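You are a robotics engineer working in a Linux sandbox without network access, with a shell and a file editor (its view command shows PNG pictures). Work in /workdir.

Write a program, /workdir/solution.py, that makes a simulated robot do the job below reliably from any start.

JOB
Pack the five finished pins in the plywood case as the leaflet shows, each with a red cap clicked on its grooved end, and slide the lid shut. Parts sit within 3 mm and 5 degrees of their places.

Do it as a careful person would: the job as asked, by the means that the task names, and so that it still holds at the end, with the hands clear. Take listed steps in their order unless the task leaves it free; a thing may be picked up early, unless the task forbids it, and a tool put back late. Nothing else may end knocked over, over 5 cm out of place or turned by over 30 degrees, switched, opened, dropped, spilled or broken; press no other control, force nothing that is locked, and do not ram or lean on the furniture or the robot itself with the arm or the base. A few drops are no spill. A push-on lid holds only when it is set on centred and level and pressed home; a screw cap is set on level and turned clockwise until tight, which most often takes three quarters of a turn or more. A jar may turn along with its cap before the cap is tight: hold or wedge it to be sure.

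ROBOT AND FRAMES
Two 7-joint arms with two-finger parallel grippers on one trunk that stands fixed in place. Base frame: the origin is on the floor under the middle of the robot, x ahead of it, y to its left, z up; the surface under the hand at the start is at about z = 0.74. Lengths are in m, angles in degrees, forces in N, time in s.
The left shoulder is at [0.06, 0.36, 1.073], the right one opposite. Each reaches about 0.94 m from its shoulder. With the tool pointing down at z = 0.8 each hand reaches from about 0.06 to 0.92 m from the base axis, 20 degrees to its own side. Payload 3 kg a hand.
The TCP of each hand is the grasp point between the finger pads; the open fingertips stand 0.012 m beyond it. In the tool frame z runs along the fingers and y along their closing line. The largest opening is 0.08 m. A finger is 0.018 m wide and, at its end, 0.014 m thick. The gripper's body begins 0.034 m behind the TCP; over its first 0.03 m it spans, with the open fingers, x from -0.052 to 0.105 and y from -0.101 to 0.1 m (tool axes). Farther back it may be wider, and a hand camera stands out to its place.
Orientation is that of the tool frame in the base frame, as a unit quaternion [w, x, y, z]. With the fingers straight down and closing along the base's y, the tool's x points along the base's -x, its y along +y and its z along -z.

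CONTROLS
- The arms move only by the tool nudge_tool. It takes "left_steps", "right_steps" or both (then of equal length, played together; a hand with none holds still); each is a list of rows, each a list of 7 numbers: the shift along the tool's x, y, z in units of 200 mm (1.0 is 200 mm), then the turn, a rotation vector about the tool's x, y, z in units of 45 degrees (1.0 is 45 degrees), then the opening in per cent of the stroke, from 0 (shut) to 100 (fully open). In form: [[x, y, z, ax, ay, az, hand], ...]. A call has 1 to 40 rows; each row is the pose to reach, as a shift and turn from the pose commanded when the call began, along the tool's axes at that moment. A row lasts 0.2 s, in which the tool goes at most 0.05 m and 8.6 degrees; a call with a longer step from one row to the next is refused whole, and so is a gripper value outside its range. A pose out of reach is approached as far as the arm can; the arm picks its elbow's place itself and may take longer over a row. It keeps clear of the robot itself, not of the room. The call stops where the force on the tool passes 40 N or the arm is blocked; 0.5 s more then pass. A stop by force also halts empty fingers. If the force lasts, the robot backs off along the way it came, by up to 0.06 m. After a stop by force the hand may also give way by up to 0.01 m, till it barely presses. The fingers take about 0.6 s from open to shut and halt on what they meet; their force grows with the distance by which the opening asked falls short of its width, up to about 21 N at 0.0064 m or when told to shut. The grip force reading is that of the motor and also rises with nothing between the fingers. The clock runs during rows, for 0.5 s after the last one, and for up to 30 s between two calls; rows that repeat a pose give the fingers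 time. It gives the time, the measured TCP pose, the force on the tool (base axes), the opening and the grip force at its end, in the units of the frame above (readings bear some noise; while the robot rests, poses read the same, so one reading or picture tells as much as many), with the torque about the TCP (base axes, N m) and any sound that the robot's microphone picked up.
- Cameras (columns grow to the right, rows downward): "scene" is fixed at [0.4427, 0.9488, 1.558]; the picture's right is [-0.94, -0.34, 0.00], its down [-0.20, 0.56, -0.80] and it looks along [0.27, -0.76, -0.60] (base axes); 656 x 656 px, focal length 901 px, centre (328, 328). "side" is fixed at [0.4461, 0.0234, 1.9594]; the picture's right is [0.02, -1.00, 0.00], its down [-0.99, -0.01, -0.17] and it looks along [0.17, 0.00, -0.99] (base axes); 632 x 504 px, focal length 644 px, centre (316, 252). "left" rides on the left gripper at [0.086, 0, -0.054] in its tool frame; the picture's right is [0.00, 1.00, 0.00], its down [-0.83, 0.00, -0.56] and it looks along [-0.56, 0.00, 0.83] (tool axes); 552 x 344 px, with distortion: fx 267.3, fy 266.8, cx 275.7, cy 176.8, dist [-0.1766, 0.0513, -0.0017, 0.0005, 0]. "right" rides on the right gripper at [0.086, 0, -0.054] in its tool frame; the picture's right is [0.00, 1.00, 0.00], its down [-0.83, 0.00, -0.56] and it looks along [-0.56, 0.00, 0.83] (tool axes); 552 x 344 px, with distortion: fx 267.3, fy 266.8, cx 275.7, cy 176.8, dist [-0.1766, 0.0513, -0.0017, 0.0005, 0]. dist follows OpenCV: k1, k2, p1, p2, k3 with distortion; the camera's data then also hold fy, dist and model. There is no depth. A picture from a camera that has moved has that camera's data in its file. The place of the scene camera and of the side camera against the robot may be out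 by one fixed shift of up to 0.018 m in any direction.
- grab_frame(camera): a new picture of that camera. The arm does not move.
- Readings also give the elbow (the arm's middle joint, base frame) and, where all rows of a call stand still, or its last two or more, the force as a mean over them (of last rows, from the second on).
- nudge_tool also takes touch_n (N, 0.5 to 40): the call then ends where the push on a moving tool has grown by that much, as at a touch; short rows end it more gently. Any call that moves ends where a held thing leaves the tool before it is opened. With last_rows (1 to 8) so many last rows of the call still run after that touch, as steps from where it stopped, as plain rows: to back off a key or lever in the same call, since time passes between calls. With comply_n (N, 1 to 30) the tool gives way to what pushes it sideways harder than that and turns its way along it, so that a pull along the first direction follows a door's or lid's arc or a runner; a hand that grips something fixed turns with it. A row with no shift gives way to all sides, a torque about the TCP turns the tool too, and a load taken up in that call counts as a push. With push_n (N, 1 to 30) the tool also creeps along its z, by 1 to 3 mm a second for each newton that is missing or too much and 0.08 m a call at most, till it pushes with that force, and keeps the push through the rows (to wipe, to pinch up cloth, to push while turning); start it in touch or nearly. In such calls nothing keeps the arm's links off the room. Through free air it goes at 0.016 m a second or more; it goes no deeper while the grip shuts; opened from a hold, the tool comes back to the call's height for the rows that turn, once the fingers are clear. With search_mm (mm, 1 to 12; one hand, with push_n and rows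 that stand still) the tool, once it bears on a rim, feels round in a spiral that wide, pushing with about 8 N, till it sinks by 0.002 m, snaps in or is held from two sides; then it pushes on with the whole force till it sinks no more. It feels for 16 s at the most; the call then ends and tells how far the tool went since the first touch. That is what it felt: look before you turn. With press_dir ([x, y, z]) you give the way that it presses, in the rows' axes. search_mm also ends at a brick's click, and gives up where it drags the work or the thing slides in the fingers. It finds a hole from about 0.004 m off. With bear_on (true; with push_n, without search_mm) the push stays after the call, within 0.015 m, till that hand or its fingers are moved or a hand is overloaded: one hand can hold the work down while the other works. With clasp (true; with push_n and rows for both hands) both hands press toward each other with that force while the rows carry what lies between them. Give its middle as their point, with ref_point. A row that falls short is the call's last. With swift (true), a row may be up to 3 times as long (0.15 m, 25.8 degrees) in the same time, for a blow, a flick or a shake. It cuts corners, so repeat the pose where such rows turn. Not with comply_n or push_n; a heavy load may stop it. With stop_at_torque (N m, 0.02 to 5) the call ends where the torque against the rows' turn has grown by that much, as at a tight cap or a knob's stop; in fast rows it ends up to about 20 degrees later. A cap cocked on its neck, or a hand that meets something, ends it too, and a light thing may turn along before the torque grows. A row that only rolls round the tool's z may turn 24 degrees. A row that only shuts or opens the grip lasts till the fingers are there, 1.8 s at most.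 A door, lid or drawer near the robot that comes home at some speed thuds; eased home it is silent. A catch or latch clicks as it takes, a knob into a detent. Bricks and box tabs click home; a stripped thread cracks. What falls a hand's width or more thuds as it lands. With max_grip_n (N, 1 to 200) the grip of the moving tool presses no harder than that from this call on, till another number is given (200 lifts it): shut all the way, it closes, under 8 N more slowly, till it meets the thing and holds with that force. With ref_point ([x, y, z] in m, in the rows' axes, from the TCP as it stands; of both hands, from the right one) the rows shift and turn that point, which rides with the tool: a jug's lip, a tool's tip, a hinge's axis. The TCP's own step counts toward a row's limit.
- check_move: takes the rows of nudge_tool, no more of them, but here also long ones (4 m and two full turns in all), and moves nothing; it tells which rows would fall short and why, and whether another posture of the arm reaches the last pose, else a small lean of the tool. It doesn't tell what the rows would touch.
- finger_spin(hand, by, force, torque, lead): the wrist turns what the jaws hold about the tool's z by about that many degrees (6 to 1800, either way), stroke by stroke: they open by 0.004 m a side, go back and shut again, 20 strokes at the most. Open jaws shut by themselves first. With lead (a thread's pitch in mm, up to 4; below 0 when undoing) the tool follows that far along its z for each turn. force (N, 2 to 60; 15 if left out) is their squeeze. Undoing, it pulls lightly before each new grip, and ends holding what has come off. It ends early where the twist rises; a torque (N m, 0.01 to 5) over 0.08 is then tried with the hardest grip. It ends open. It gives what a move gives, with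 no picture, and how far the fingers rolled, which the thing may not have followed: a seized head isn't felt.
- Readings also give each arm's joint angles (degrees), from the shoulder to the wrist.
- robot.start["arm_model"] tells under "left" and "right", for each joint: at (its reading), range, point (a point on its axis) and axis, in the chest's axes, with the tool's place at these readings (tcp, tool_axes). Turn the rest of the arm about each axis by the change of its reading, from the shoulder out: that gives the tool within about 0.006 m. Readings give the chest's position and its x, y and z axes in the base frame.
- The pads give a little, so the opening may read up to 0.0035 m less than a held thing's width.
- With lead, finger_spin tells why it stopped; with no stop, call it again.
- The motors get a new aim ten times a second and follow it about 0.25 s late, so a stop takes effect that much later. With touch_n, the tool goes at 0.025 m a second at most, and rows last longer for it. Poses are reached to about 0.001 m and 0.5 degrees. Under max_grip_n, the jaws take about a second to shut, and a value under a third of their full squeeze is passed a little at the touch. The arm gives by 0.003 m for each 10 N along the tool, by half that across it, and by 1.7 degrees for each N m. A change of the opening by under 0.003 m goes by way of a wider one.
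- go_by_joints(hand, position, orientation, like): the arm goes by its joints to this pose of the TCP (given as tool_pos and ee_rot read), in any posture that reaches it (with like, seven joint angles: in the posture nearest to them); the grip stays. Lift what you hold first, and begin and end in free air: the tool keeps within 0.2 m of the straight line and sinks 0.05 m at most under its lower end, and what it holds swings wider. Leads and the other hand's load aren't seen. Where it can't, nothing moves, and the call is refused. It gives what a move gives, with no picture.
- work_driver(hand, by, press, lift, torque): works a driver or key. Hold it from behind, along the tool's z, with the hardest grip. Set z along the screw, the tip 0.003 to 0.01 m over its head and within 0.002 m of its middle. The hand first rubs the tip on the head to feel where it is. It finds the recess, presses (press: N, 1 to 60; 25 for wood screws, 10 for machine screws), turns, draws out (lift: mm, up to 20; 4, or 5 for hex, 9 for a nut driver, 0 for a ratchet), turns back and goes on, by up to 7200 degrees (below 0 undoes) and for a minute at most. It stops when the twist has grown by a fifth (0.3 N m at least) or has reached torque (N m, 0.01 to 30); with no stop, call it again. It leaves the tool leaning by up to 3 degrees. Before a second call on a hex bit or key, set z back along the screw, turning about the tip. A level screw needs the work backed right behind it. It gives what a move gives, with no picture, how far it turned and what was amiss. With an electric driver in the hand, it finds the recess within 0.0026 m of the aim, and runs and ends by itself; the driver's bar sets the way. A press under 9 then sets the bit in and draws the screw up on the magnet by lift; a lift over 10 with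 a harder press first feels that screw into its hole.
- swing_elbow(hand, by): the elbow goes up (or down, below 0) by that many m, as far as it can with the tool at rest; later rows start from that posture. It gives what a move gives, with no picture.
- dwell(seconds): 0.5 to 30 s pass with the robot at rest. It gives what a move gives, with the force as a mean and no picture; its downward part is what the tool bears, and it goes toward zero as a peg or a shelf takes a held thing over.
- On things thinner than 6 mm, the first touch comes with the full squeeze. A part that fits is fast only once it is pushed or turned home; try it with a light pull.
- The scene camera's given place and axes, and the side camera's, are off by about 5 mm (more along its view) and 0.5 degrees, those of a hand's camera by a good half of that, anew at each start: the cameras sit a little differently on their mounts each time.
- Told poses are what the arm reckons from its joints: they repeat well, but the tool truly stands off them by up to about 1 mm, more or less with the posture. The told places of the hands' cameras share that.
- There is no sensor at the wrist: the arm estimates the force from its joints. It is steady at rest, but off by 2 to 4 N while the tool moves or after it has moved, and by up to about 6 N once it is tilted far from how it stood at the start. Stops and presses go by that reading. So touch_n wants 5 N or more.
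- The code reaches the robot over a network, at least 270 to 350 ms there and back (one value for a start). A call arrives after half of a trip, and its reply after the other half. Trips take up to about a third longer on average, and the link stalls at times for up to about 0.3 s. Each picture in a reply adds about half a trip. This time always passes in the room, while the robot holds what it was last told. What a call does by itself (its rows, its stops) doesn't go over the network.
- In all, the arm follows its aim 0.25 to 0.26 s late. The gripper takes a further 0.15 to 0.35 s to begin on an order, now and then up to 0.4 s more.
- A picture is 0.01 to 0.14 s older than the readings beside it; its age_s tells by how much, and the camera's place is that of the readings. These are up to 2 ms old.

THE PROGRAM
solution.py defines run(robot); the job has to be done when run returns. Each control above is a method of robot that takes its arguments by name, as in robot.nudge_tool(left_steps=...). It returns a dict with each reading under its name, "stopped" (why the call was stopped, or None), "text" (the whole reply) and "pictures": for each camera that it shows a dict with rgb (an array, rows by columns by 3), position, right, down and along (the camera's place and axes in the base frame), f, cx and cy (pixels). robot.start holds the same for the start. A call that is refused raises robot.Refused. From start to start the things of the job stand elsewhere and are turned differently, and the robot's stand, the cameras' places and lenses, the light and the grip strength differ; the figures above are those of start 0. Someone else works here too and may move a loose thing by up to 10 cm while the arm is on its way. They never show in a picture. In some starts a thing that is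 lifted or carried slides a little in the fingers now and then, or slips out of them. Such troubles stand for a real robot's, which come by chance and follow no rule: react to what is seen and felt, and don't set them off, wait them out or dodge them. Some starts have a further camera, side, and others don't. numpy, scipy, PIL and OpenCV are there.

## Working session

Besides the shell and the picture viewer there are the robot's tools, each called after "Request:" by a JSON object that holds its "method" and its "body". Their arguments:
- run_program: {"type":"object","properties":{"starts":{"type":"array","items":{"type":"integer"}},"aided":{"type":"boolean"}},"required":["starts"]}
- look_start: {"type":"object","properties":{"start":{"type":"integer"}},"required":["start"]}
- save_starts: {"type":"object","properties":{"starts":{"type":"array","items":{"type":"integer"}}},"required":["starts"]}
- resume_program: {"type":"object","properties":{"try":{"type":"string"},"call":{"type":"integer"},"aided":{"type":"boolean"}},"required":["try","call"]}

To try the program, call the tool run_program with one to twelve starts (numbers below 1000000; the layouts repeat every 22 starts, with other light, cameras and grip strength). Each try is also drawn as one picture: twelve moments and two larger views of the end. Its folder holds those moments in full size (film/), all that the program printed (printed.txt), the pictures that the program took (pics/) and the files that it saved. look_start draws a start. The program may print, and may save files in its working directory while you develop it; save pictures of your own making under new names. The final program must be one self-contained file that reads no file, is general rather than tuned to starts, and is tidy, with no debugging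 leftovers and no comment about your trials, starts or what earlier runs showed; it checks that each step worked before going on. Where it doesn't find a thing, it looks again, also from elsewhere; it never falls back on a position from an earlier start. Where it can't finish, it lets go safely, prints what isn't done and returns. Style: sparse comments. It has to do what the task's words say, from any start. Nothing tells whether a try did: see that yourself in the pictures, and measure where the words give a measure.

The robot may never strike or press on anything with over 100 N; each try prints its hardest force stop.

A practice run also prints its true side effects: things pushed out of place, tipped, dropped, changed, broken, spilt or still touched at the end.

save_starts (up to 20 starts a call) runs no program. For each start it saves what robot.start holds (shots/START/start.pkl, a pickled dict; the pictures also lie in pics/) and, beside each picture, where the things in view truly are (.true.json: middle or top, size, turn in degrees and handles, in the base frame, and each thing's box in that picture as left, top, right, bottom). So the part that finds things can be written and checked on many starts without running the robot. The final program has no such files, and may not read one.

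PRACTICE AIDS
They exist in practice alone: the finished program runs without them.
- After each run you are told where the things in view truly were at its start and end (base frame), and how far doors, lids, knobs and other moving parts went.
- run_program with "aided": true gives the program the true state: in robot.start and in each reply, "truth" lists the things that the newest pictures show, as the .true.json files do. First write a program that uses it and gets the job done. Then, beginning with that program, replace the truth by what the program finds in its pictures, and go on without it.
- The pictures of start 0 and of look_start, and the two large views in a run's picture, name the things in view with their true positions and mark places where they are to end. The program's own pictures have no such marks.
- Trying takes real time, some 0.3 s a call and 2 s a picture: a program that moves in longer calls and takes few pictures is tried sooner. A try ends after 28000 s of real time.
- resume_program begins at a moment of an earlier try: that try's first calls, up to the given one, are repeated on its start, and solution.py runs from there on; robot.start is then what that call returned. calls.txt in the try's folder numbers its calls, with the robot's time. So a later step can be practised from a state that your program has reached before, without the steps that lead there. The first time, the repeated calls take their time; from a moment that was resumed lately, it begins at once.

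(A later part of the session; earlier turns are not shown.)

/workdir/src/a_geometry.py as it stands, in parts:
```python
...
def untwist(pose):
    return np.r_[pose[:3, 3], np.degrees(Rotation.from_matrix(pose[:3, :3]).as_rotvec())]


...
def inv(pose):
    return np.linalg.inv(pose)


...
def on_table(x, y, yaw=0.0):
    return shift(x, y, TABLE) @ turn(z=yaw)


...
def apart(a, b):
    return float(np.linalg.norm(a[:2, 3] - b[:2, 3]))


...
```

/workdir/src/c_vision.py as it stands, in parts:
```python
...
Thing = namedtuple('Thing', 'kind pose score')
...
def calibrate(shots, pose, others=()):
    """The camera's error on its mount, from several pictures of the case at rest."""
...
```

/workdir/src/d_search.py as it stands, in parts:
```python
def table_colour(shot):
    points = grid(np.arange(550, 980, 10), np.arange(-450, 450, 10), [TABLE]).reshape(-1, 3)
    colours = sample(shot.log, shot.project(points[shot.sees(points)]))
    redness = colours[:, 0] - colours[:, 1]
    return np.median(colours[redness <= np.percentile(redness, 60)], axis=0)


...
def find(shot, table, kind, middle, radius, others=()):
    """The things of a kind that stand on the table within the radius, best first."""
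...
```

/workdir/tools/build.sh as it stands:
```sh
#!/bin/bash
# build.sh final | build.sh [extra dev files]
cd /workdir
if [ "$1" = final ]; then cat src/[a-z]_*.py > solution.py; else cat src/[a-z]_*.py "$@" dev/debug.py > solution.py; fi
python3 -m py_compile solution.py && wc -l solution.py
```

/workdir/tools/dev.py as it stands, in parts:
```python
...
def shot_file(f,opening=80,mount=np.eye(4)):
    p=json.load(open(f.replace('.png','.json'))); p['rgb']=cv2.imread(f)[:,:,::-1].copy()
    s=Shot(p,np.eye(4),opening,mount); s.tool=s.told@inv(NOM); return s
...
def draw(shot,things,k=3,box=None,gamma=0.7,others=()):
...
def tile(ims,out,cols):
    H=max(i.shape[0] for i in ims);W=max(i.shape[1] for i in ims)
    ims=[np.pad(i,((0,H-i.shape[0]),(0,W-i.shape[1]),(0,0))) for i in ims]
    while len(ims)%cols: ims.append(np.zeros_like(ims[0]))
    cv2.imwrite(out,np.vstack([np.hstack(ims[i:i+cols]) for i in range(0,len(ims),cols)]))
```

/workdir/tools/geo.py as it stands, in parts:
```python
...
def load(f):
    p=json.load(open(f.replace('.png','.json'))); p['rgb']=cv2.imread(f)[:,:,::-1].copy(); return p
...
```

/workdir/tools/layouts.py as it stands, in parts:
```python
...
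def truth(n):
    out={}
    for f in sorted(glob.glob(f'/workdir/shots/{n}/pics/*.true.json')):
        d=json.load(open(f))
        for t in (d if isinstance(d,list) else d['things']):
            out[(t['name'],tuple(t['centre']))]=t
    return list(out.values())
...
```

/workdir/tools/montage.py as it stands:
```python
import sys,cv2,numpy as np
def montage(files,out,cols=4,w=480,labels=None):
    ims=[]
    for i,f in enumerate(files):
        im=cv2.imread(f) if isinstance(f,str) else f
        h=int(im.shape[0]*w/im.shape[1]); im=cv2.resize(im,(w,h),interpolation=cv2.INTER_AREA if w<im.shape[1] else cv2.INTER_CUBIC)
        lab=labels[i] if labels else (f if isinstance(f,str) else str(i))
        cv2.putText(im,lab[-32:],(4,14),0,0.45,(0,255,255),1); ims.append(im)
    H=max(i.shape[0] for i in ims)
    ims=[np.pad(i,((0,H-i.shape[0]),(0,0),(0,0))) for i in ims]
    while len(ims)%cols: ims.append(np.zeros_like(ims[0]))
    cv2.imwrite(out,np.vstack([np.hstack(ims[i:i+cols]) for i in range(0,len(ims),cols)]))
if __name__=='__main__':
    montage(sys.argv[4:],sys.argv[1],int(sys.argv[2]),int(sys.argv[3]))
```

```bash
cd /workdir; ls runs; cat runs/010*/trace.txt; ls runs/010*/pics; cat runs/010*/calls.txt | head -8
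```

```text
003_start12
004_start0
005_start0
006_start0
007_start0
008_start0
009_start0
010_start1
010_start13
010_start17
010_start20
010_start8
010_start9
 -1   0.0 r run<run [ 561.6 -203.9  297.7] yaw 0.0 [ 0. -0.] w 80.0 F [0. 0. 0.] q 12 -2 5 126 0 56 17  
  0   0.0 l run<run [464.1 252.9 321.6] yaw 0.0 [ 0. -0.] w 80.0 F [0. 0. 0.] q 6 -22 8 143 4 59 12  
  1   2.3 r travel<run<run [ 449.6 -449.9  309.8] yaw 0.0 [ 0. -0.] w 80.0 F [ 0.4  1.9 -0.1] q -1 -25 -11 147 -6 58 -9  
  2   4.5 l travel<run<run [449.6 450.6 310. ] yaw 0.0 [-0.1 -0. ] w 80.0 F [ 1.2 -0.4  0.3] q -5 -25 -8 147 -4 58 -10  
  3   8.0 r travel<run<run [660.4 -19.5 289.9] yaw 0.0 [ 0. -0.] w 80.0 F [0.4 0.3 0.3] q 21 28 11 87 -5 66 33  
  4 LOOK r run<run drift [ 0.3 -0.6  0.2]
  5  11.9 r travel<run<run [ 740.6 -109.9  230.9] yaw 74.9 [0.  0.2] w 80.0 F [-1.   1.3  0.5] q 6 39 19 79 -13 65 -48  
  6 LOOK r run<run drift [-0.2  0.1 -0.4]
  7  15.4 r travel<run<run [ 790.4 -150.1  229.4] yaw 145.3 [-0.2  0.1] w 80.0 F [-1.3  1.2  0.4] q -1 49 28 64 -22 72 -120  
  8 LOOK r run<run drift [-0.  -0.2  0.1]
  9  18.5 r travel<run<run [ 799.3 -330.5  259.6] yaw 90.0 [ 0.2 -0.1] w 80.0 F [ 0.7  1.8 -0.1] q -10 40 18 72 -12 70 -82  
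 10 LOOK r run<run drift [-0.6 -0.3 -0. ]
 11  22.8 r travel<run<run [ 544.8 -239.7  280.1] yaw 0.0 [-0.3 -0. ] w 80.0 F [ 1.1  1.2 -1.2] q -2 -5 16 132 1 53 13  
 12 LOOK r run<run drift [-0.4 -0.3  0.2]
 13  25.7 r travel<run<run [ 449.3 -449.6  309.6] yaw -0.3 [0.1 0.1] w 80.0 F [0.1 0.9 0.5] q -12 -24 -1 147 0 58 -12  
 14  29.2 l travel<run<run [660.4  19.2 289. ] yaw 0.0 [ 0. -0.] w 80.0 F [ 0.9 -0.7 -0.3] q 19 28 14 87 -7 66 34  
 15 LOOK l run<run drift [ 0.3 -0.1  0.1]
 16  32.7 l travel<run<run [740.6 110.5 230.6] yaw -75.0 [0.1 0.2] w 80.0 F [-1.9  0.2  0.9] q 4 39 22 79 -15 65 -47  
 17 LOOK l run<run drift [0.4 1.  0.7]
 18  36.2 l travel<run<run [788.5 149.5 230.7] yaw -145.0 [-0.1 -0.1] w 80.0 F [ 0.4  1.5 -2.3] q -3 49 30 65 -24 72 -118  
 19 LOOK l run<run drift [1.4 1.5 0.1]
 20  39.3 l travel<run<run [797.9 330.1 259.8] yaw -90.3 [-0.2 -0.3] w 80.0 F [ 1.9 -0.9 -1.7] q -12 40 21 72 -14 70 -81  
 21 LOOK l run<run drift [0.9 1.5 0.1]
 22  43.6 l travel<run<run [544.4 238.  280.7] yaw 0.3 [-0.   0.3] w 80.0 F [-1.1 -0.4 -0.6] q -5 -5 19 132 2 53 13  
 23 LOOK l run<run drift [-0.  -0.1 -0. ]
 24  46.3 l travel<run<run [448.8 450.  310.4] yaw 0.1 [0.1 0. ] w 80.0 F [ 0.4  1.1 -0.3] q -17 -25 4 147 2 57 -14  
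 -1   0.0 r run<run [ 631.5 -200.5  301.4] yaw 0.0 [ 0. -0.] w 80.2 F [0. 0. 0.] q 11 9 4 111 -1 60 16  
  0   0.0 l run<run [583.2 283.6 309.8] yaw 0.1 [-0.   0.1] w 80.2 F [0. 0. 0.] q 6 -2 2 124 0 58 8  
  1   2.7 r travel<run<run [ 449.8 -450.2  310. ] yaw 0.0 [ 0. -0.] w 80.2 F [ 0.5  0.2 -1.3] q -2 -25 -10 147 -5 58 -9  
  2   5.0 l travel<run<run [449.8 450.2 309.7] yaw 0.1 [-0.1 -0. ] w 80.2 F [ 1.4  0.  -0.1] q -4 -25 -9 147 -4 58 -9  
  3   8.4 r travel<run<run [659.9 -19.3 289.4] yaw 0.0 [-0.1  0.1] w 80.2 F [ 0.2  0.2 -1.1] q 20 28 11 87 -6 66 33  
  4 LOOK r run<run drift [-0.1 -0.4 -0.1]
  5  12.0 r travel<run<run [ 739.7 -110.7  230.5] yaw 75.2 [ 0. -0.] w 80.2 F [-0.4  0.2 -0.9] q 6 39 20 79 -14 64 -48  
  6 LOOK r run<run drift [-0.4  0.2 -0.2]
  7  15.5 r travel<run<run [ 790.6 -150.3  230. ] yaw 144.8 [-0.1  0. ] w 80.2 F [-0.2  0.5 -1.5] q -1 49 29 64 -22 72 -119  
  8 LOOK r run<run drift [-0.  -0.1  0.6]
  9  18.6 r travel<run<run [ 800.  -329.9  260.5] yaw 89.9 [ 0.1 -0.1] w 80.2 F [-0.4 -0.3 -0.8] q -10 41 19 71 -13 70 -81  
 10 LOOK r run<run drift [-0.5  0.1  0.2]
 11  22.6 r travel<run<run [ 544.9 -240.3  280.7] yaw -0.2 [-0.2  0.2] w 80.2 F [ 0.9  1.2 -0.6] q -3 -5 17 132 2 53 13  
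 12 LOOK r run<run drift [-0.1 -0.  -0.1]
 13  25.3 r travel<run<run [ 449.8 -450.4  309.3] yaw 0.2 [ 0.2 -0.1] w 80.2 F [-0.1 -0.7 -0.9] q -13 -24 0 147 0 57 -13  
 14  28.9 l travel<run<run [659.4  20.  289.4] yaw 0.1 [-0.   0.1] w 80.2 F [0.6 1.5 1.3] q 19 28 13 87 -6 66 33  
 15 LOOK l run<run drift [ 0.1 -0.2  0. ]
 16  33.0 l travel<run<run [740.8 109.9 230.8] yaw -75.2 [ 0.1 -0.1] w 80.2 F [-0.7  0.8  2.3] q 5 39 21 79 -14 64 -48  
 17 LOOK l run<run drift [-1.1  0.2  0. ]
 18  36.5 l travel<run<run [789.5 150.8 229.8] yaw -145.2 [-0.4  0.1] w 80.2 F [-1.   1.  -0.5] q -2 49 30 65 -23 72 -119  
 19 LOOK l run<run drift [-1.   1.   0.2]
 20  39.7 l travel<run<run [800.1 331.2 260.2] yaw -89.8 [0.2 0. ] w 80.2 F [ 0.2  1.2 -0.1] q -11 41 20 71 -14 70 -81  
 21 LOOK l run<run drift [-1.3  0.3  0.1]
 22  43.6 l travel<run<run [544.4 241.6 280.3] yaw 0.0 [ 0. -0.] w 80.2 F [-0.4  1.2  1.2] q -4 -5 18 132 2 53 12  
 23 LOOK l run<run drift [-0.2  0.4  0.2]
 24  46.4 l travel<run<run [449.8 450.2 309.3] yaw -0.1 [-0.2  0. ] w 80.2 F [1.5 0.5 0.5] q -16 -24 2 147 1 57 -14  
 -1   0.0 r run<run [ 639.6 -187.6  300.9] yaw 0.0 [ 0. -0.] w 79.9 F [0. 0. 0.] q 12 11 5 108 -1 60 17  
  0   0.0 l run<run [471.2 300.8 307.9] yaw 0.0 [ 0. -0.] w 79.9 F [0. 0. 0.] q 4 -22 4 145 2 57 7  
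  1   2.6 r travel<run<run [ 449.6 -449.6  310. ] yaw 0.0 [ 0.1 -0. ] w 79.9 F [ 1.3 -1.3 -1.7] q -3 -25 -10 147 -5 58 -9  
  2   4.5 l travel<run<run [450.1 450.3 309.7] yaw 0.0 [-0.1 -0. ] w 79.9 F [-0.3  0.1  1.3] q -5 -25 -8 147 -4 57 -10  
  3   8.3 r travel<run<run [660.8 -20.3 288.8] yaw 0.0 [ 0. -0.] w 79.9 F [ 0.4 -0.8 -0.3] q 20 28 12 87 -6 66 33  
  4 LOOK r run<run drift [-0.  -0.2  0.1]
  5  12.4 r travel<run<run [ 740.  -110.6  230.7] yaw 75.2 [-0.   0.3] w 79.9 F [ 1.1 -1.5 -1.7] q 5 39 20 79 -14 65 -48  
  6 LOOK r run<run drift [-0.4  0.2 -0.2]
  7  16.1 r travel<run<run [ 789.4 -150.   230. ] yaw 144.8 [-0.3 -0. ] w 79.9 F [ 0.9 -1.2 -0.1] q -2 49 29 65 -23 72 -119  
  8 LOOK r run<run drift [ 0.3 -0.2  0.2]
  9  19.4 r travel<run<run [ 799.8 -330.3  259.7] yaw 90.2 [0.3 0.2] w 79.9 F [ 0.4 -0.7 -2.9] q -11 41 20 71 -13 70 -82  
 10 LOOK r run<run drift [ 0.1 -0.4  0.2]
 11  23.9 r travel<run<run [ 545.2 -238.7  279.7] yaw -0.2 [-0.3 -0.2] w 79.9 F [ 0.  -2.  -0.5] q -3 -5 17 132 1 52 13  
 12 LOOK r run<run drift [-0.  -0.3  0.1]
 13  27.1 r travel<run<run [ 448.8 -449.5  310.5] yaw 0.0 [-0.1  0.1] w 79.9 F [ 0.2 -1.8 -1.6] q -15 -25 2 147 1 58 -14  
 14  30.8 l travel<run<run [660.   19.7 289.6] yaw 0.0 [ 0. -0.] w 79.9 F [-0.5  1.1 -0.2] q 18 28 14 87 -7 66 34  
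 15 LOOK l run<run drift [ 0.2  0.6 -0.1]
 16  35.0 l travel<run<run [740.5 109.8 229.7] yaw -74.9 [-0.2  0.1] w 79.9 F [-1.2  0.6  1.4] q 4 39 22 79 -15 65 -47  
 17 LOOK l run<run drift [-0.4 -0.2  0. ]
 18  38.9 l travel<run<run [790.  149.8 230.6] yaw -145.3 [0.1 0. ] w 79.9 F [-2.1 -0.2  1.3] q -2 50 30 64 -24 72 -119  
 19 LOOK l run<run drift [-1.2  0.4 -0.3]
 20  42.2 l travel<run<run [800.7 331.6 259.2] yaw -90.0 [-0.1 -0.1] w 79.9 F [ 0.1 -0.6  1. ] q -12 41 21 71 -14 70 -81  
 21 LOOK l run<run drift [-1.2 -0.2 -0.3]
 22  46.6 l travel<run<run [545.3 240.8 279.2] yaw 0.1 [0.1 0. ] w 79.9 F [-0.4  0.4 -0.1] q -5 -5 19 132 2 52 13  
 23 LOOK l run<run drift [-0.1  0.2 -0.8]
 24  49.8 l travel<run<run [449.9 450.1 309.4] yaw 0.1 [ 0.1 -0.1] w 79.9 F [-0.8  0.4  1.3] q -17 -24 4 147 2 57 -14  
 -1   0.0 r run<run [ 605.  -155.5  251.1] yaw 0.1 [ 0. -0.] w 80.0 F [0. 0. 0.] q 17 11 4 117 -1 52 21  
  0   0.0 l run<run [531.5 306.8 331.7] yaw 0.0 [ 0.  -0.1] w 80.0 F [0. 0. 0.] q 2 -12 4 132 1 60 6  
  1   2.8 r travel<run<run [ 449.1 -450.1  310.2] yaw 0.1 [ 0.  -0.1] w 80.0 F [-0.6  0.1  0.1] q 0 -25 -13 147 -6 58 -8  
  2   4.6 l travel<run<run [449.5 450.  309.7] yaw 0.0 [ 0.  -0.1] w 80.0 F [-0.5 -0.1 -0.9] q -6 -25 -7 147 -3 57 -10  
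  3   8.1 r travel<run<run [661.4 -20.2 288.4] yaw 0.1 [-0.1 -0. ] w 80.0 F [-1.5 -0.3  0. ] q 22 28 9 86 -4 66 32  
  4 LOOK r run<run drift [-0.1  0.2 -0.7]
  5  11.8 r travel<run<run [ 739.9 -110.4  230.4] yaw 74.8 [-0.2  0.1] w 80.0 F [-0.9  0.7 -1. ] q 7 38 17 79 -12 64 -48  
  6 LOOK r run<run drift [0.1 0.2 0. ]
  7  15.4 r travel<run<run [ 789.8 -150.4  228.9] yaw 144.8 [0.  0.1] w 80.0 F [-1.6 -1.2 -1.3] q 0 48 27 65 -21 71 -120  
  8 LOOK r run<run drift [ 0.1 -0.  -0.3]
  9  18.6 r travel<run<run [ 800.5 -330.3  259.5] yaw 90.2 [0.2 0.2] w 80.0 F [-1.4  0.3 -0.8] q -9 41 17 71 -11 70 -82  
 10 LOOK r run<run drift [-0.3  0.  -0.1]
 11  23.1 r travel<run<run [ 545.4 -239.   279.2] yaw -0.1 [-0.1 -0.5] w 80.0 F [-0.5 -0.8 -0.3] q -1 -5 15 132 1 52 13  
 12 LOOK r run<run drift [ 0.5 -0.1  0.3]
 13  26.2 r travel<run<run [ 449.4 -449.6  310.3] yaw -0.3 [ 0.2 -0.1] w 80.0 F [-1.   0.7 -1.9] q -11 -25 -2 147 -1 57 -12  
 14  29.8 l travel<run<run [661.   19.8 290.3] yaw 0.0 [-0.1 -0. ] w 80.0 F [-1.   0.  -0.9] q 18 28 15 87 -7 66 34  
 15 LOOK l run<run drift [0.4 0.1 0.1]
 16  33.5 l travel<run<run [739.8 110.2 229.9] yaw -74.9 [0.1 0.2] w 80.0 F [-0.5 -0.2 -0.1] q 4 39 22 79 -16 65 -47  
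 17 LOOK l run<run drift [ 0.8 -1.2  0.2]
 18  37.1 l travel<run<run [791.3 148.8 229.8] yaw -145.3 [0.1 0.1] w 80.0 F [-0.5  0.1 -0.5] q -2 50 31 63 -24 73 -119  
 19 LOOK l run<run drift [ 0.8 -2.5  0.2]
 20  40.4 l travel<run<run [800.2 328.  260.2] yaw -89.8 [-0.2 -0.1] w 80.0 F [-0.8 -0.3 -0.2] q -12 41 22 71 -15 70 -80  
 21 LOOK l run<run drift [ 0.8 -1.4  0.5]
 22  44.5 l travel<run<run [546.8 238.8 280.3] yaw -0.1 [0.2 0.1] w 80.0 F [ 0.  -0.7 -0.7] q -6 -5 19 132 2 53 13  
 23 LOOK l run<run drift [0.  0.2 0.3]
 24  47.5 l travel<run<run [448.9 449.4 310.2] yaw 0.3 [0.1 0. ] w 80.0 F [ 0.1 -0.4  0. ] q -18 -25 4 147 2 57 -14  
 -1   0.0 r run<run [ 649.7 -178.7  296.9] yaw 0.0 [ 0. -0.] w 80.1 F [0. 0. 0.] q 13 14 4 106 -1 60 18  
  0   0.0 l run<run [515.4 257.3 292.6] yaw -0.1 [ 0. -0.] w 80.1 F [0. 0. 0.] q 7 -11 6 137 1 54 12  
  1   2.7 r travel<run<run [ 449.7 -449.9  309.9] yaw 0.0 [ 0. -0.] w 80.1 F [ 1.8  1.7 -0.1] q -2 -25 -11 147 -5 58 -9  
  2   4.8 l travel<run<run [449.1 450.2 310. ] yaw -0.1 [ 0. -0.] w 80.1 F [-0.1 -1.4  0.3] q -4 -25 -9 147 -4 58 -10  
  3   8.4 r travel<run<run [660.1 -19.9 290. ] yaw 0.0 [-0.1  0.1] w 80.1 F [-1.7 -1.4 -0.7] q 21 28 11 87 -6 66 33  
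  4 LOOK r run<run drift [-0.2  0.1 -0.3]
  5  12.3 r travel<run<run [ 740.2 -110.3  230.1] yaw 75.3 [-0.1  0.1] w 80.1 F [-0.4  1.9 -3.3] q 6 39 19 79 -13 65 -48  
  6 LOOK r run<run drift [0.1 0.3 0. ]
  7  15.9 r travel<run<run [ 789.8 -150.2  230. ] yaw 144.8 [ 0.1 -0.1] w 80.1 F [-0.7  1.7 -0.6] q -1 49 28 65 -22 71 -119  
  8 LOOK r run<run drift [0.  0.  0.1]
  9  19.2 r travel<run<run [ 799.6 -330.2  259.8] yaw 90.0 [ 0.  -0.2] w 80.1 F [ 0.4 -1.6 -1.9] q -10 40 18 72 -13 70 -82  
 10 LOOK r run<run drift [-0.1 -0.1 -0.3]
 11  23.6 r travel<run<run [ 545.  -239.1  281. ] yaw -0.2 [-0.2  0.1] w 80.1 F [-0.2  1.1 -1.6] q -2 -5 16 132 2 53 13  
 12 LOOK r run<run drift [-0.2 -0.   0. ]
 13  26.4 r travel<run<run [ 449.4 -449.9  310. ] yaw -0.1 [-0.1  0.1] w 80.1 F [ 1.6 -0.3 -3. ] q -12 -24 -1 147 0 57 -12  
 14  30.0 l travel<run<run [661.5  19.8 290.6] yaw 0.0 [ 0. -0.] w 80.1 F [ 0.6 -1.9  0.1] q 19 28 13 86 -6 66 33  
 15 LOOK l run<run drift [0.1 0.4 0.4]
 16  33.6 l travel<run<run [740.1 110.4 229.9] yaw -74.8 [0.3 0.2] w 80.1 F [ 0.1 -2.7  0.3] q 5 39 21 79 -14 65 -47  
 17 LOOK l run<run drift [-0.7 -0.6  0.1]
 18  37.2 l travel<run<run [790.4 151.1 229.8] yaw -145.0 [-0.1 -0. ] w 80.1 F [-0.6  0.3  0.2] q -2 49 30 65 -23 72 -119  
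 19 LOOK l run<run drift [-1.8  0.3  0. ]
 20  40.5 l travel<run<run [801.6 331.8 260.2] yaw -90.4 [-0.1 -0.4] w 80.1 F [ 0.3 -0.5  0.2] q -11 41 20 71 -14 70 -82  
 21 LOOK l run<run drift [-1.6 -0.5 -0.1]
 22  44.9 l travel<run<run [545.8 239.3 280.2] yaw 0.5 [-0.2 -0. ] w 80.1 F [-0.3 -0.4  0.2] q -4 -5 18 132 2 53 13  
 23 LOOK l run<run drift [-0.3  0.3  0.1]
 24  47.8 l travel<run<run [449.6 450.1 310.9] yaw 0.2 [0.1 0. ] w 80.1 F [-0.1 -0.8 -0.7] q -16 -25 3 147 1 58 -14  
 -1   0.0 r run<run [ 654.8 -133.   309.4] yaw 0.0 [ 0. -0.] w 79.9 F [0. 0. 0.] q 17 16 5 100 -1 64 22  
  0   0.0 l run<run [485.2 306.5 314.7] yaw 0.0 [ 0.  -0.1] w 79.9 F [0. 0. 0.] q 3 -20 4 142 2 57 6  
  1   3.0 r travel<run<run [ 449.6 -450.   309.5] yaw 0.0 [ 0. -0.] w 79.9 F [-0.4 -0.5 -0.2] q 0 -25 -12 147 -6 58 -8  
  2   4.8 l travel<run<run [450.1 450.5 309.8] yaw 0.0 [ 0.  -0.1] w 79.9 F [ 0.3 -1.6  0.9] q -5 -25 -8 147 -4 57 -10  
  3   8.4 r travel<run<run [660.4 -19.7 290.1] yaw 0.0 [ 0. -0.] w 79.9 F [-0.8  0.4 -1.5] q 22 27 10 87 -5 66 32  
  4 LOOK r run<run drift [-0.  -0.5 -0. ]
  5  12.1 r travel<run<run [ 740.3 -110.4  230.1] yaw 75.2 [-0.2  0. ] w 79.9 F [ 0.1 -0.1 -0.7] q 7 38 18 79 -12 64 -49  
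  6 LOOK r run<run drift [-0.4  0.2 -0.1]
  7  15.8 r travel<run<run [ 789.9 -149.8  230. ] yaw 144.6 [-0.1  0.3] w 79.9 F [-1.3 -0.5 -0.1] q 0 49 27 64 -21 72 -119  
  8 LOOK r run<run drift [-0.3 -0.  -0.3]
  9  19.0 r travel<run<run [ 800.6 -330.9  259.1] yaw 90.2 [ 0.1 -0.2] w 79.9 F [-0.9 -0.2 -0.3] q -10 41 18 71 -12 70 -82  
 10 LOOK r run<run drift [-0.5 -0.1 -0.2]
 11  23.4 r travel<run<run [ 544.9 -240.4  280.6] yaw 0.1 [0.1 0.5] w 79.9 F [-0.4  0.6 -0.7] q -2 -5 15 132 2 53 12  
 12 LOOK r run<run drift [-0.3 -0.1 -0. ]
 13  27.1 r travel<run<run [ 449.6 -449.2  309.6] yaw -0.2 [-0.  -0.3] w 79.9 F [-0.8 -0.2  0.2] q -12 -25 -1 147 0 57 -12  
 14  30.7 l travel<run<run [659.6  19.4 289.7] yaw 0.0 [ 0. -0.] w 79.9 F [ 0.5 -1.9  1.7] q 18 28 14 87 -7 66 34  
 15 LOOK l run<run drift [ 0.2 -0.1  0.3]
 16  34.9 l travel<run<run [740.  110.2 229.8] yaw -75.0 [0.  0.3] w 79.9 F [ 0.8 -1.8  0.4] q 4 39 22 79 -15 65 -47  
 17 LOOK l run<run drift [-0.9 -1.1 -0.1]
 18  38.5 l travel<run<run [791.  151.  229.9] yaw -145.2 [ 0. -0.] w 79.9 F [ 0.6 -2.4  1.6] q -3 50 30 64 -24 72 -119  
 19 LOOK l run<run drift [-1.7 -1.2 -0.2]
 20  41.8 l travel<run<run [802.2 330.5 259.5] yaw -89.8 [-0.2 -0.2] w 79.9 F [-0.1 -4.7  2.1] q -12 42 21 70 -14 70 -81  
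 21 LOOK l run<run drift [-1.2 -1.4 -0.7]
 22  45.8 l travel<run<run [545.9 241.6 279.3] yaw -0.1 [0.3 0.2] w 79.9 F [ 0.3 -1.8 -0.5] q -5 -5 19 132 2 53 12  
 23 LOOK l run<run drift [ 0.  -0.  -0.3]
 24  48.8 l travel<run<run [450.5 450.4 309.8] yaw -0.2 [-0.1  0.1] w 79.9 F [ 0.8 -1.5  0.5] q -17 -24 4 147 2 57 -15  
runs/010_start1/pics:
000_left.json
000_left.png
000_right.json
000_right.png
000_scene.json
000_scene.png
000_side.json
000_side.png
005_right.json
005_right.png
007_right.json
007_right.png
010_right.json
010_right.png
012_right.json
012_right.png
015_right.json
015_right.png
019_left.json
019_left.png
021_left.json
021_left.png
024_left.json
024_left.png
026_left.json
026_left.png
029_left.json
029_left.png

runs/010_start13/pics:
000_left.json
000_left.png
000_right.json
000_right.png
000_scene.json
000_scene.png
000_side.json
000_side.png
005_right.json
005_right.png
008_right.json
008_right.png
010_right.json
010_right.png
013_right.json
013_right.png
015_right.json
015_right.png
019_left.json
019_left.png
022_left.json
022_left.png
024_left.json
024_left.png
027_left.json
027_left.png
029_left.json
029_left.png

runs/010_start17/pics:
000_left.json
000_left.png
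000_right.json
000_right.png
000_scene.json
000_scene.png
000_side.json
000_side.png
005_right.json
005_right.png
007_right.json
007_right.png
010_right.json
010_right.png
012_right.json
012_right.png
015_right.json
015_right.png
019_left.json
019_left.png
021_left.json
021_left.png
024_left.json
024_left.png
026_left.json
026_left.png
029_left.json
029_left.png

runs/010_start20/pics:
000_left.json
000_left.png
000_right.json
000_right.png
000_scene.json
000_scene.png
000_side.json
000_side.png
005_right.json
005_right.png
007_right.json
007_right.png
010_right.json
010_right.png
012_right.json
012_right.png
015_right.json
015_right.png
019_left.json
019_left.png
021_left.json
021_left.png
024_left.json
024_left.png
026_left.json
026_left.png
029_left.json
029_left.png

runs/010_start8/pics:
000_left.json
000_left.png
000_right.json
000_right.png
000_scene.json
000_scene.png
000_side.json
000_side.png
005_right.json
005_right.png
007_right.json
007_right.png
010_right.json
010_right.png
012_right.json
012_right.png
015_right.json
015_right.png
019_left.json
019_left.png
021_left.json
021_left.png
024_left.json
024_left.png
026_left.json
026_left.png
029_left.json
029_left.png

runs/010_start9/pics:
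000_left.json
000_left.png
000_right.json
000_right.png
000_scene.json
000_scene.png
000_side.json
000_side.png
005_right.json
005_right.png
007_right.json
007_right.png
010_right.json
010_right.png
012_right.json
012_right.png
015_right.json
015_right.png
019_left.json
019_left.png
021_left.json
021_left.png
024_left.json
024_left.png
026_left.json
026_left.png
029_left.json
029_left.png
1 2.3 s nudge_tool
2 4.5 s nudge_tool
3 8.0 s nudge_tool
4 8.3 s grab_frame
5 11.9 s nudge_tool
6 12.2 s grab_frame
7 15.4 s nudge_tool
8 15.7 s grab_frame
```

```bash
cd /workdir
cat >> tools/dev.py <<'EOF'
def run_shots(d):
    L=pickle.load(open(d+'/log.pkl','rb')); fs=[f for f in sorted(glob.glob(d+'/pics/*.png'),key=lambda f:int(os.path.basename(f).split('_')[0])) if not os.path.basename(f).startswith('000')]
    fs=fs[len(fs)-len(L):] if len(fs)>=len(L) else fs
    out=[]
    for e,f in zip(L,fs):
        e=dict(e); e['file']=f; out.append(e)
    return out
def shot_of(e,mount=None): 
    s=shot_file(e['file'],e['opening'],e['mount'] if mount is None else mount); return s
NM={'plywood case':'case','sliding plywood lid':'lid','beech comb':'beech comb','black comb':'black comb','red end cap':'cap'}
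def true_things(n):
    from layouts import truth
    ts=truth(n%22); T=[Thing(NM[o['name']],on_table(1000*o['centre'][0],1000*o['centre'][1],o['yaw']+90),1) for o in ts if o['name'] in NM]
    P=[o for o in ts if 'pin' in o['name']]; T.append(Thing('block',on_table(*1000*np.mean([o['centre'][:2] for o in P],0),P[0]['yaw']+90),1))
    return T
EOF
cat > /tmp/t7.py <<'EOF'
from dev import *
ims=[]
for n in map(int,sys.argv[1:]):
    E=run_shots(f'/workdir/runs/010_start{n}'); T=true_things(n)
    for h in (0,5):
        S=[shot_of(e) for e in E[h:h+5]]; tab=table_colour(S[0])
        c=find(S[0],tab,'case',(780,0),300)[0]
        m,c,sc=calibrate(S[:3],c.pose); tc=[t for t in T if t.kind=='case'][0]
        print(n,E[h]['side'][0],untwist(m),'case err',untwist(inv(tc.pose)@c.pose)[[0,1,5]],'%.2f %.2f'%(c.score,sc),end=' | ')
        for i,e in enumerate(E[h:h+5]):
            s=shot_of(e,m); oth=[c]; out=''
            for k in (['lid','beech comb','cap'] if h==0 else ['block','black comb','cap']):
                F=find(s,tab,k,(750,-200 if h==0 else 200),330,oth)
                for f in F:
                    d=min(apart(f.pose,t.pose) for t in T if t.kind==k)
                    out+=k[:3] if k!='cap' else 'c'
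                    if d>2.5: out+='(%.0f,%.2f)'%(d,f.score)
                oth+=F
            print(out,end=' | ')
            if n==int(sys.argv[1]): ims.append(draw(s,oth,1))
        print()
tile(ims,f'/workdir/view/s{sys.argv[1]}.png',3)
EOF
./py /tmp/t7.py 20 1 9 > /tmp/o1 & ./py /tmp/t7.py 17 13 8; wait; cat /tmp/o1
```

```text
17 r [-0.12  3.08 -2.7  -0.31  0.29 -0.24] case err [ 0.59 -0.44 -0.12] 0.89 0.14 | lidbee(250,0.84)beebeebee(96,0.50)c | bee(227,0.90)beec | lidbeebeec | lidbee(215,0.87)beebeebee(285,0.72)bee(96,0.44)c | lidbeebeec | 
17 l [-0.27 -2.8   1.3  -0.17  0.23 -0.15] case err [-0.15 -0.17 -0.04] 0.87 0.16 | bloblacccc | cc | blocc | bloccccc | blobla(182,0.50)bla(307,0.50)ccccc | 
13 r [-2.22 -0.28  2.54  0.14  0.25 -0.07] case err [-0.87  0.55  0.02] 0.92 0.11 | lidbee(242,0.89)beebeebee(97,0.42)c | bee(341,0.96)bee(380,0.90)bee(272,0.85)c | lidbee(382,1.00)bee(349,0.69)c | lidbeebeec | lidbeebeebee(231,0.64)c | 
13 l [ 1.13  1.83 -0.6  -0.12  0.06  0.06] case err [-0.37 -0.52  0.03] 0.90 0.02 | bloblablaccccc | cc | bloblaccc | bloblablacccc | bloblablabla(281,0.67)ccccc | 
8 r [-1.42 -0.26 -4.22  0.19 -0.02  0.02] case err [-0.65  0.34  0.14] 0.91 0.10 | lidbee(227,1.00)bee(133,0.80)beebeec | bee(253,1.00)bee(339,0.73)c | lidbeec | lidbeebeebee(339,0.69)bee(246,0.51) | lidbeebeec | 
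8 l [ 0.39 -0.92  6.45 -0.02 -0.09  0.02] case err [-1.67 -1.33  0.14] 0.84 0.04 | bloblablaccccc | cc | bloblacccc | bloblablacc(3,0.99)ccc | bloblabla(8,0.61)ccccc | 
20 r [-1.77  1.5  -1.89 -0.01 -0.06 -0.25] case err [-0.35  0.66 -0.3 ] 0.88 0.13 | lidbeebeebee(219,0.72)bee(124,0.52) | bee(341,0.96)bee(292,0.94)bee(188,0.71) | lidbee | lidbeebee | lidbeebeebee(349,0.58) | 
20 l [-1.52 -3.21  3.67  0.21 -0.05 -0.14] case err [-0.02  0.15 -0.46] 0.90 0.05 | bloblaccccc | blac | bloblaccccc | bloblablaccccc | blobla(225,0.52)bla(365,0.49)ccccc | 
1 r [-2.29  0.54 -1.58  0.03 -0.01 -0.04] case err [0.44 0.33 0.11] 0.85 0.05 | lidbee(219,1.00)beebeec | bee(295,1.00)bee(310,0.95)c | lidbeec | lidbeebeec | lidbeebeec | 
1 l [ 0.49 -0.98  4.14  0.09  0.25 -0.15] case err [ 1.69 -0.14  0.19] 0.93 0.08 | bloblaccc(4,0.88) | cc | bloccccc | bloblablaccccc | blobla(412,0.62)ccccc | 
9 r [-1.07  4.6  -5.61  0.18  0.2  -0.12] case err [ 0.28  0.11 -0.31] 0.91 0.10 | lidbeebeebee(301,0.57)c | bee(80,0.55)c | lidbee(308,1.00)beec | lidbeebee(253,0.85)beec | lidbeebeec | 
9 l [ 0.49  2.42 -0.45 -0.09 -0.23  0.12] case err [-0.3  -0.12 -0.02] 0.90 0.08 | bloblablaccc | c | bloblaccc | bloblablabla(376,0.69)ccccc | bloblablabla(252,0.56)bla(34,0.51)ccccc | 
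```

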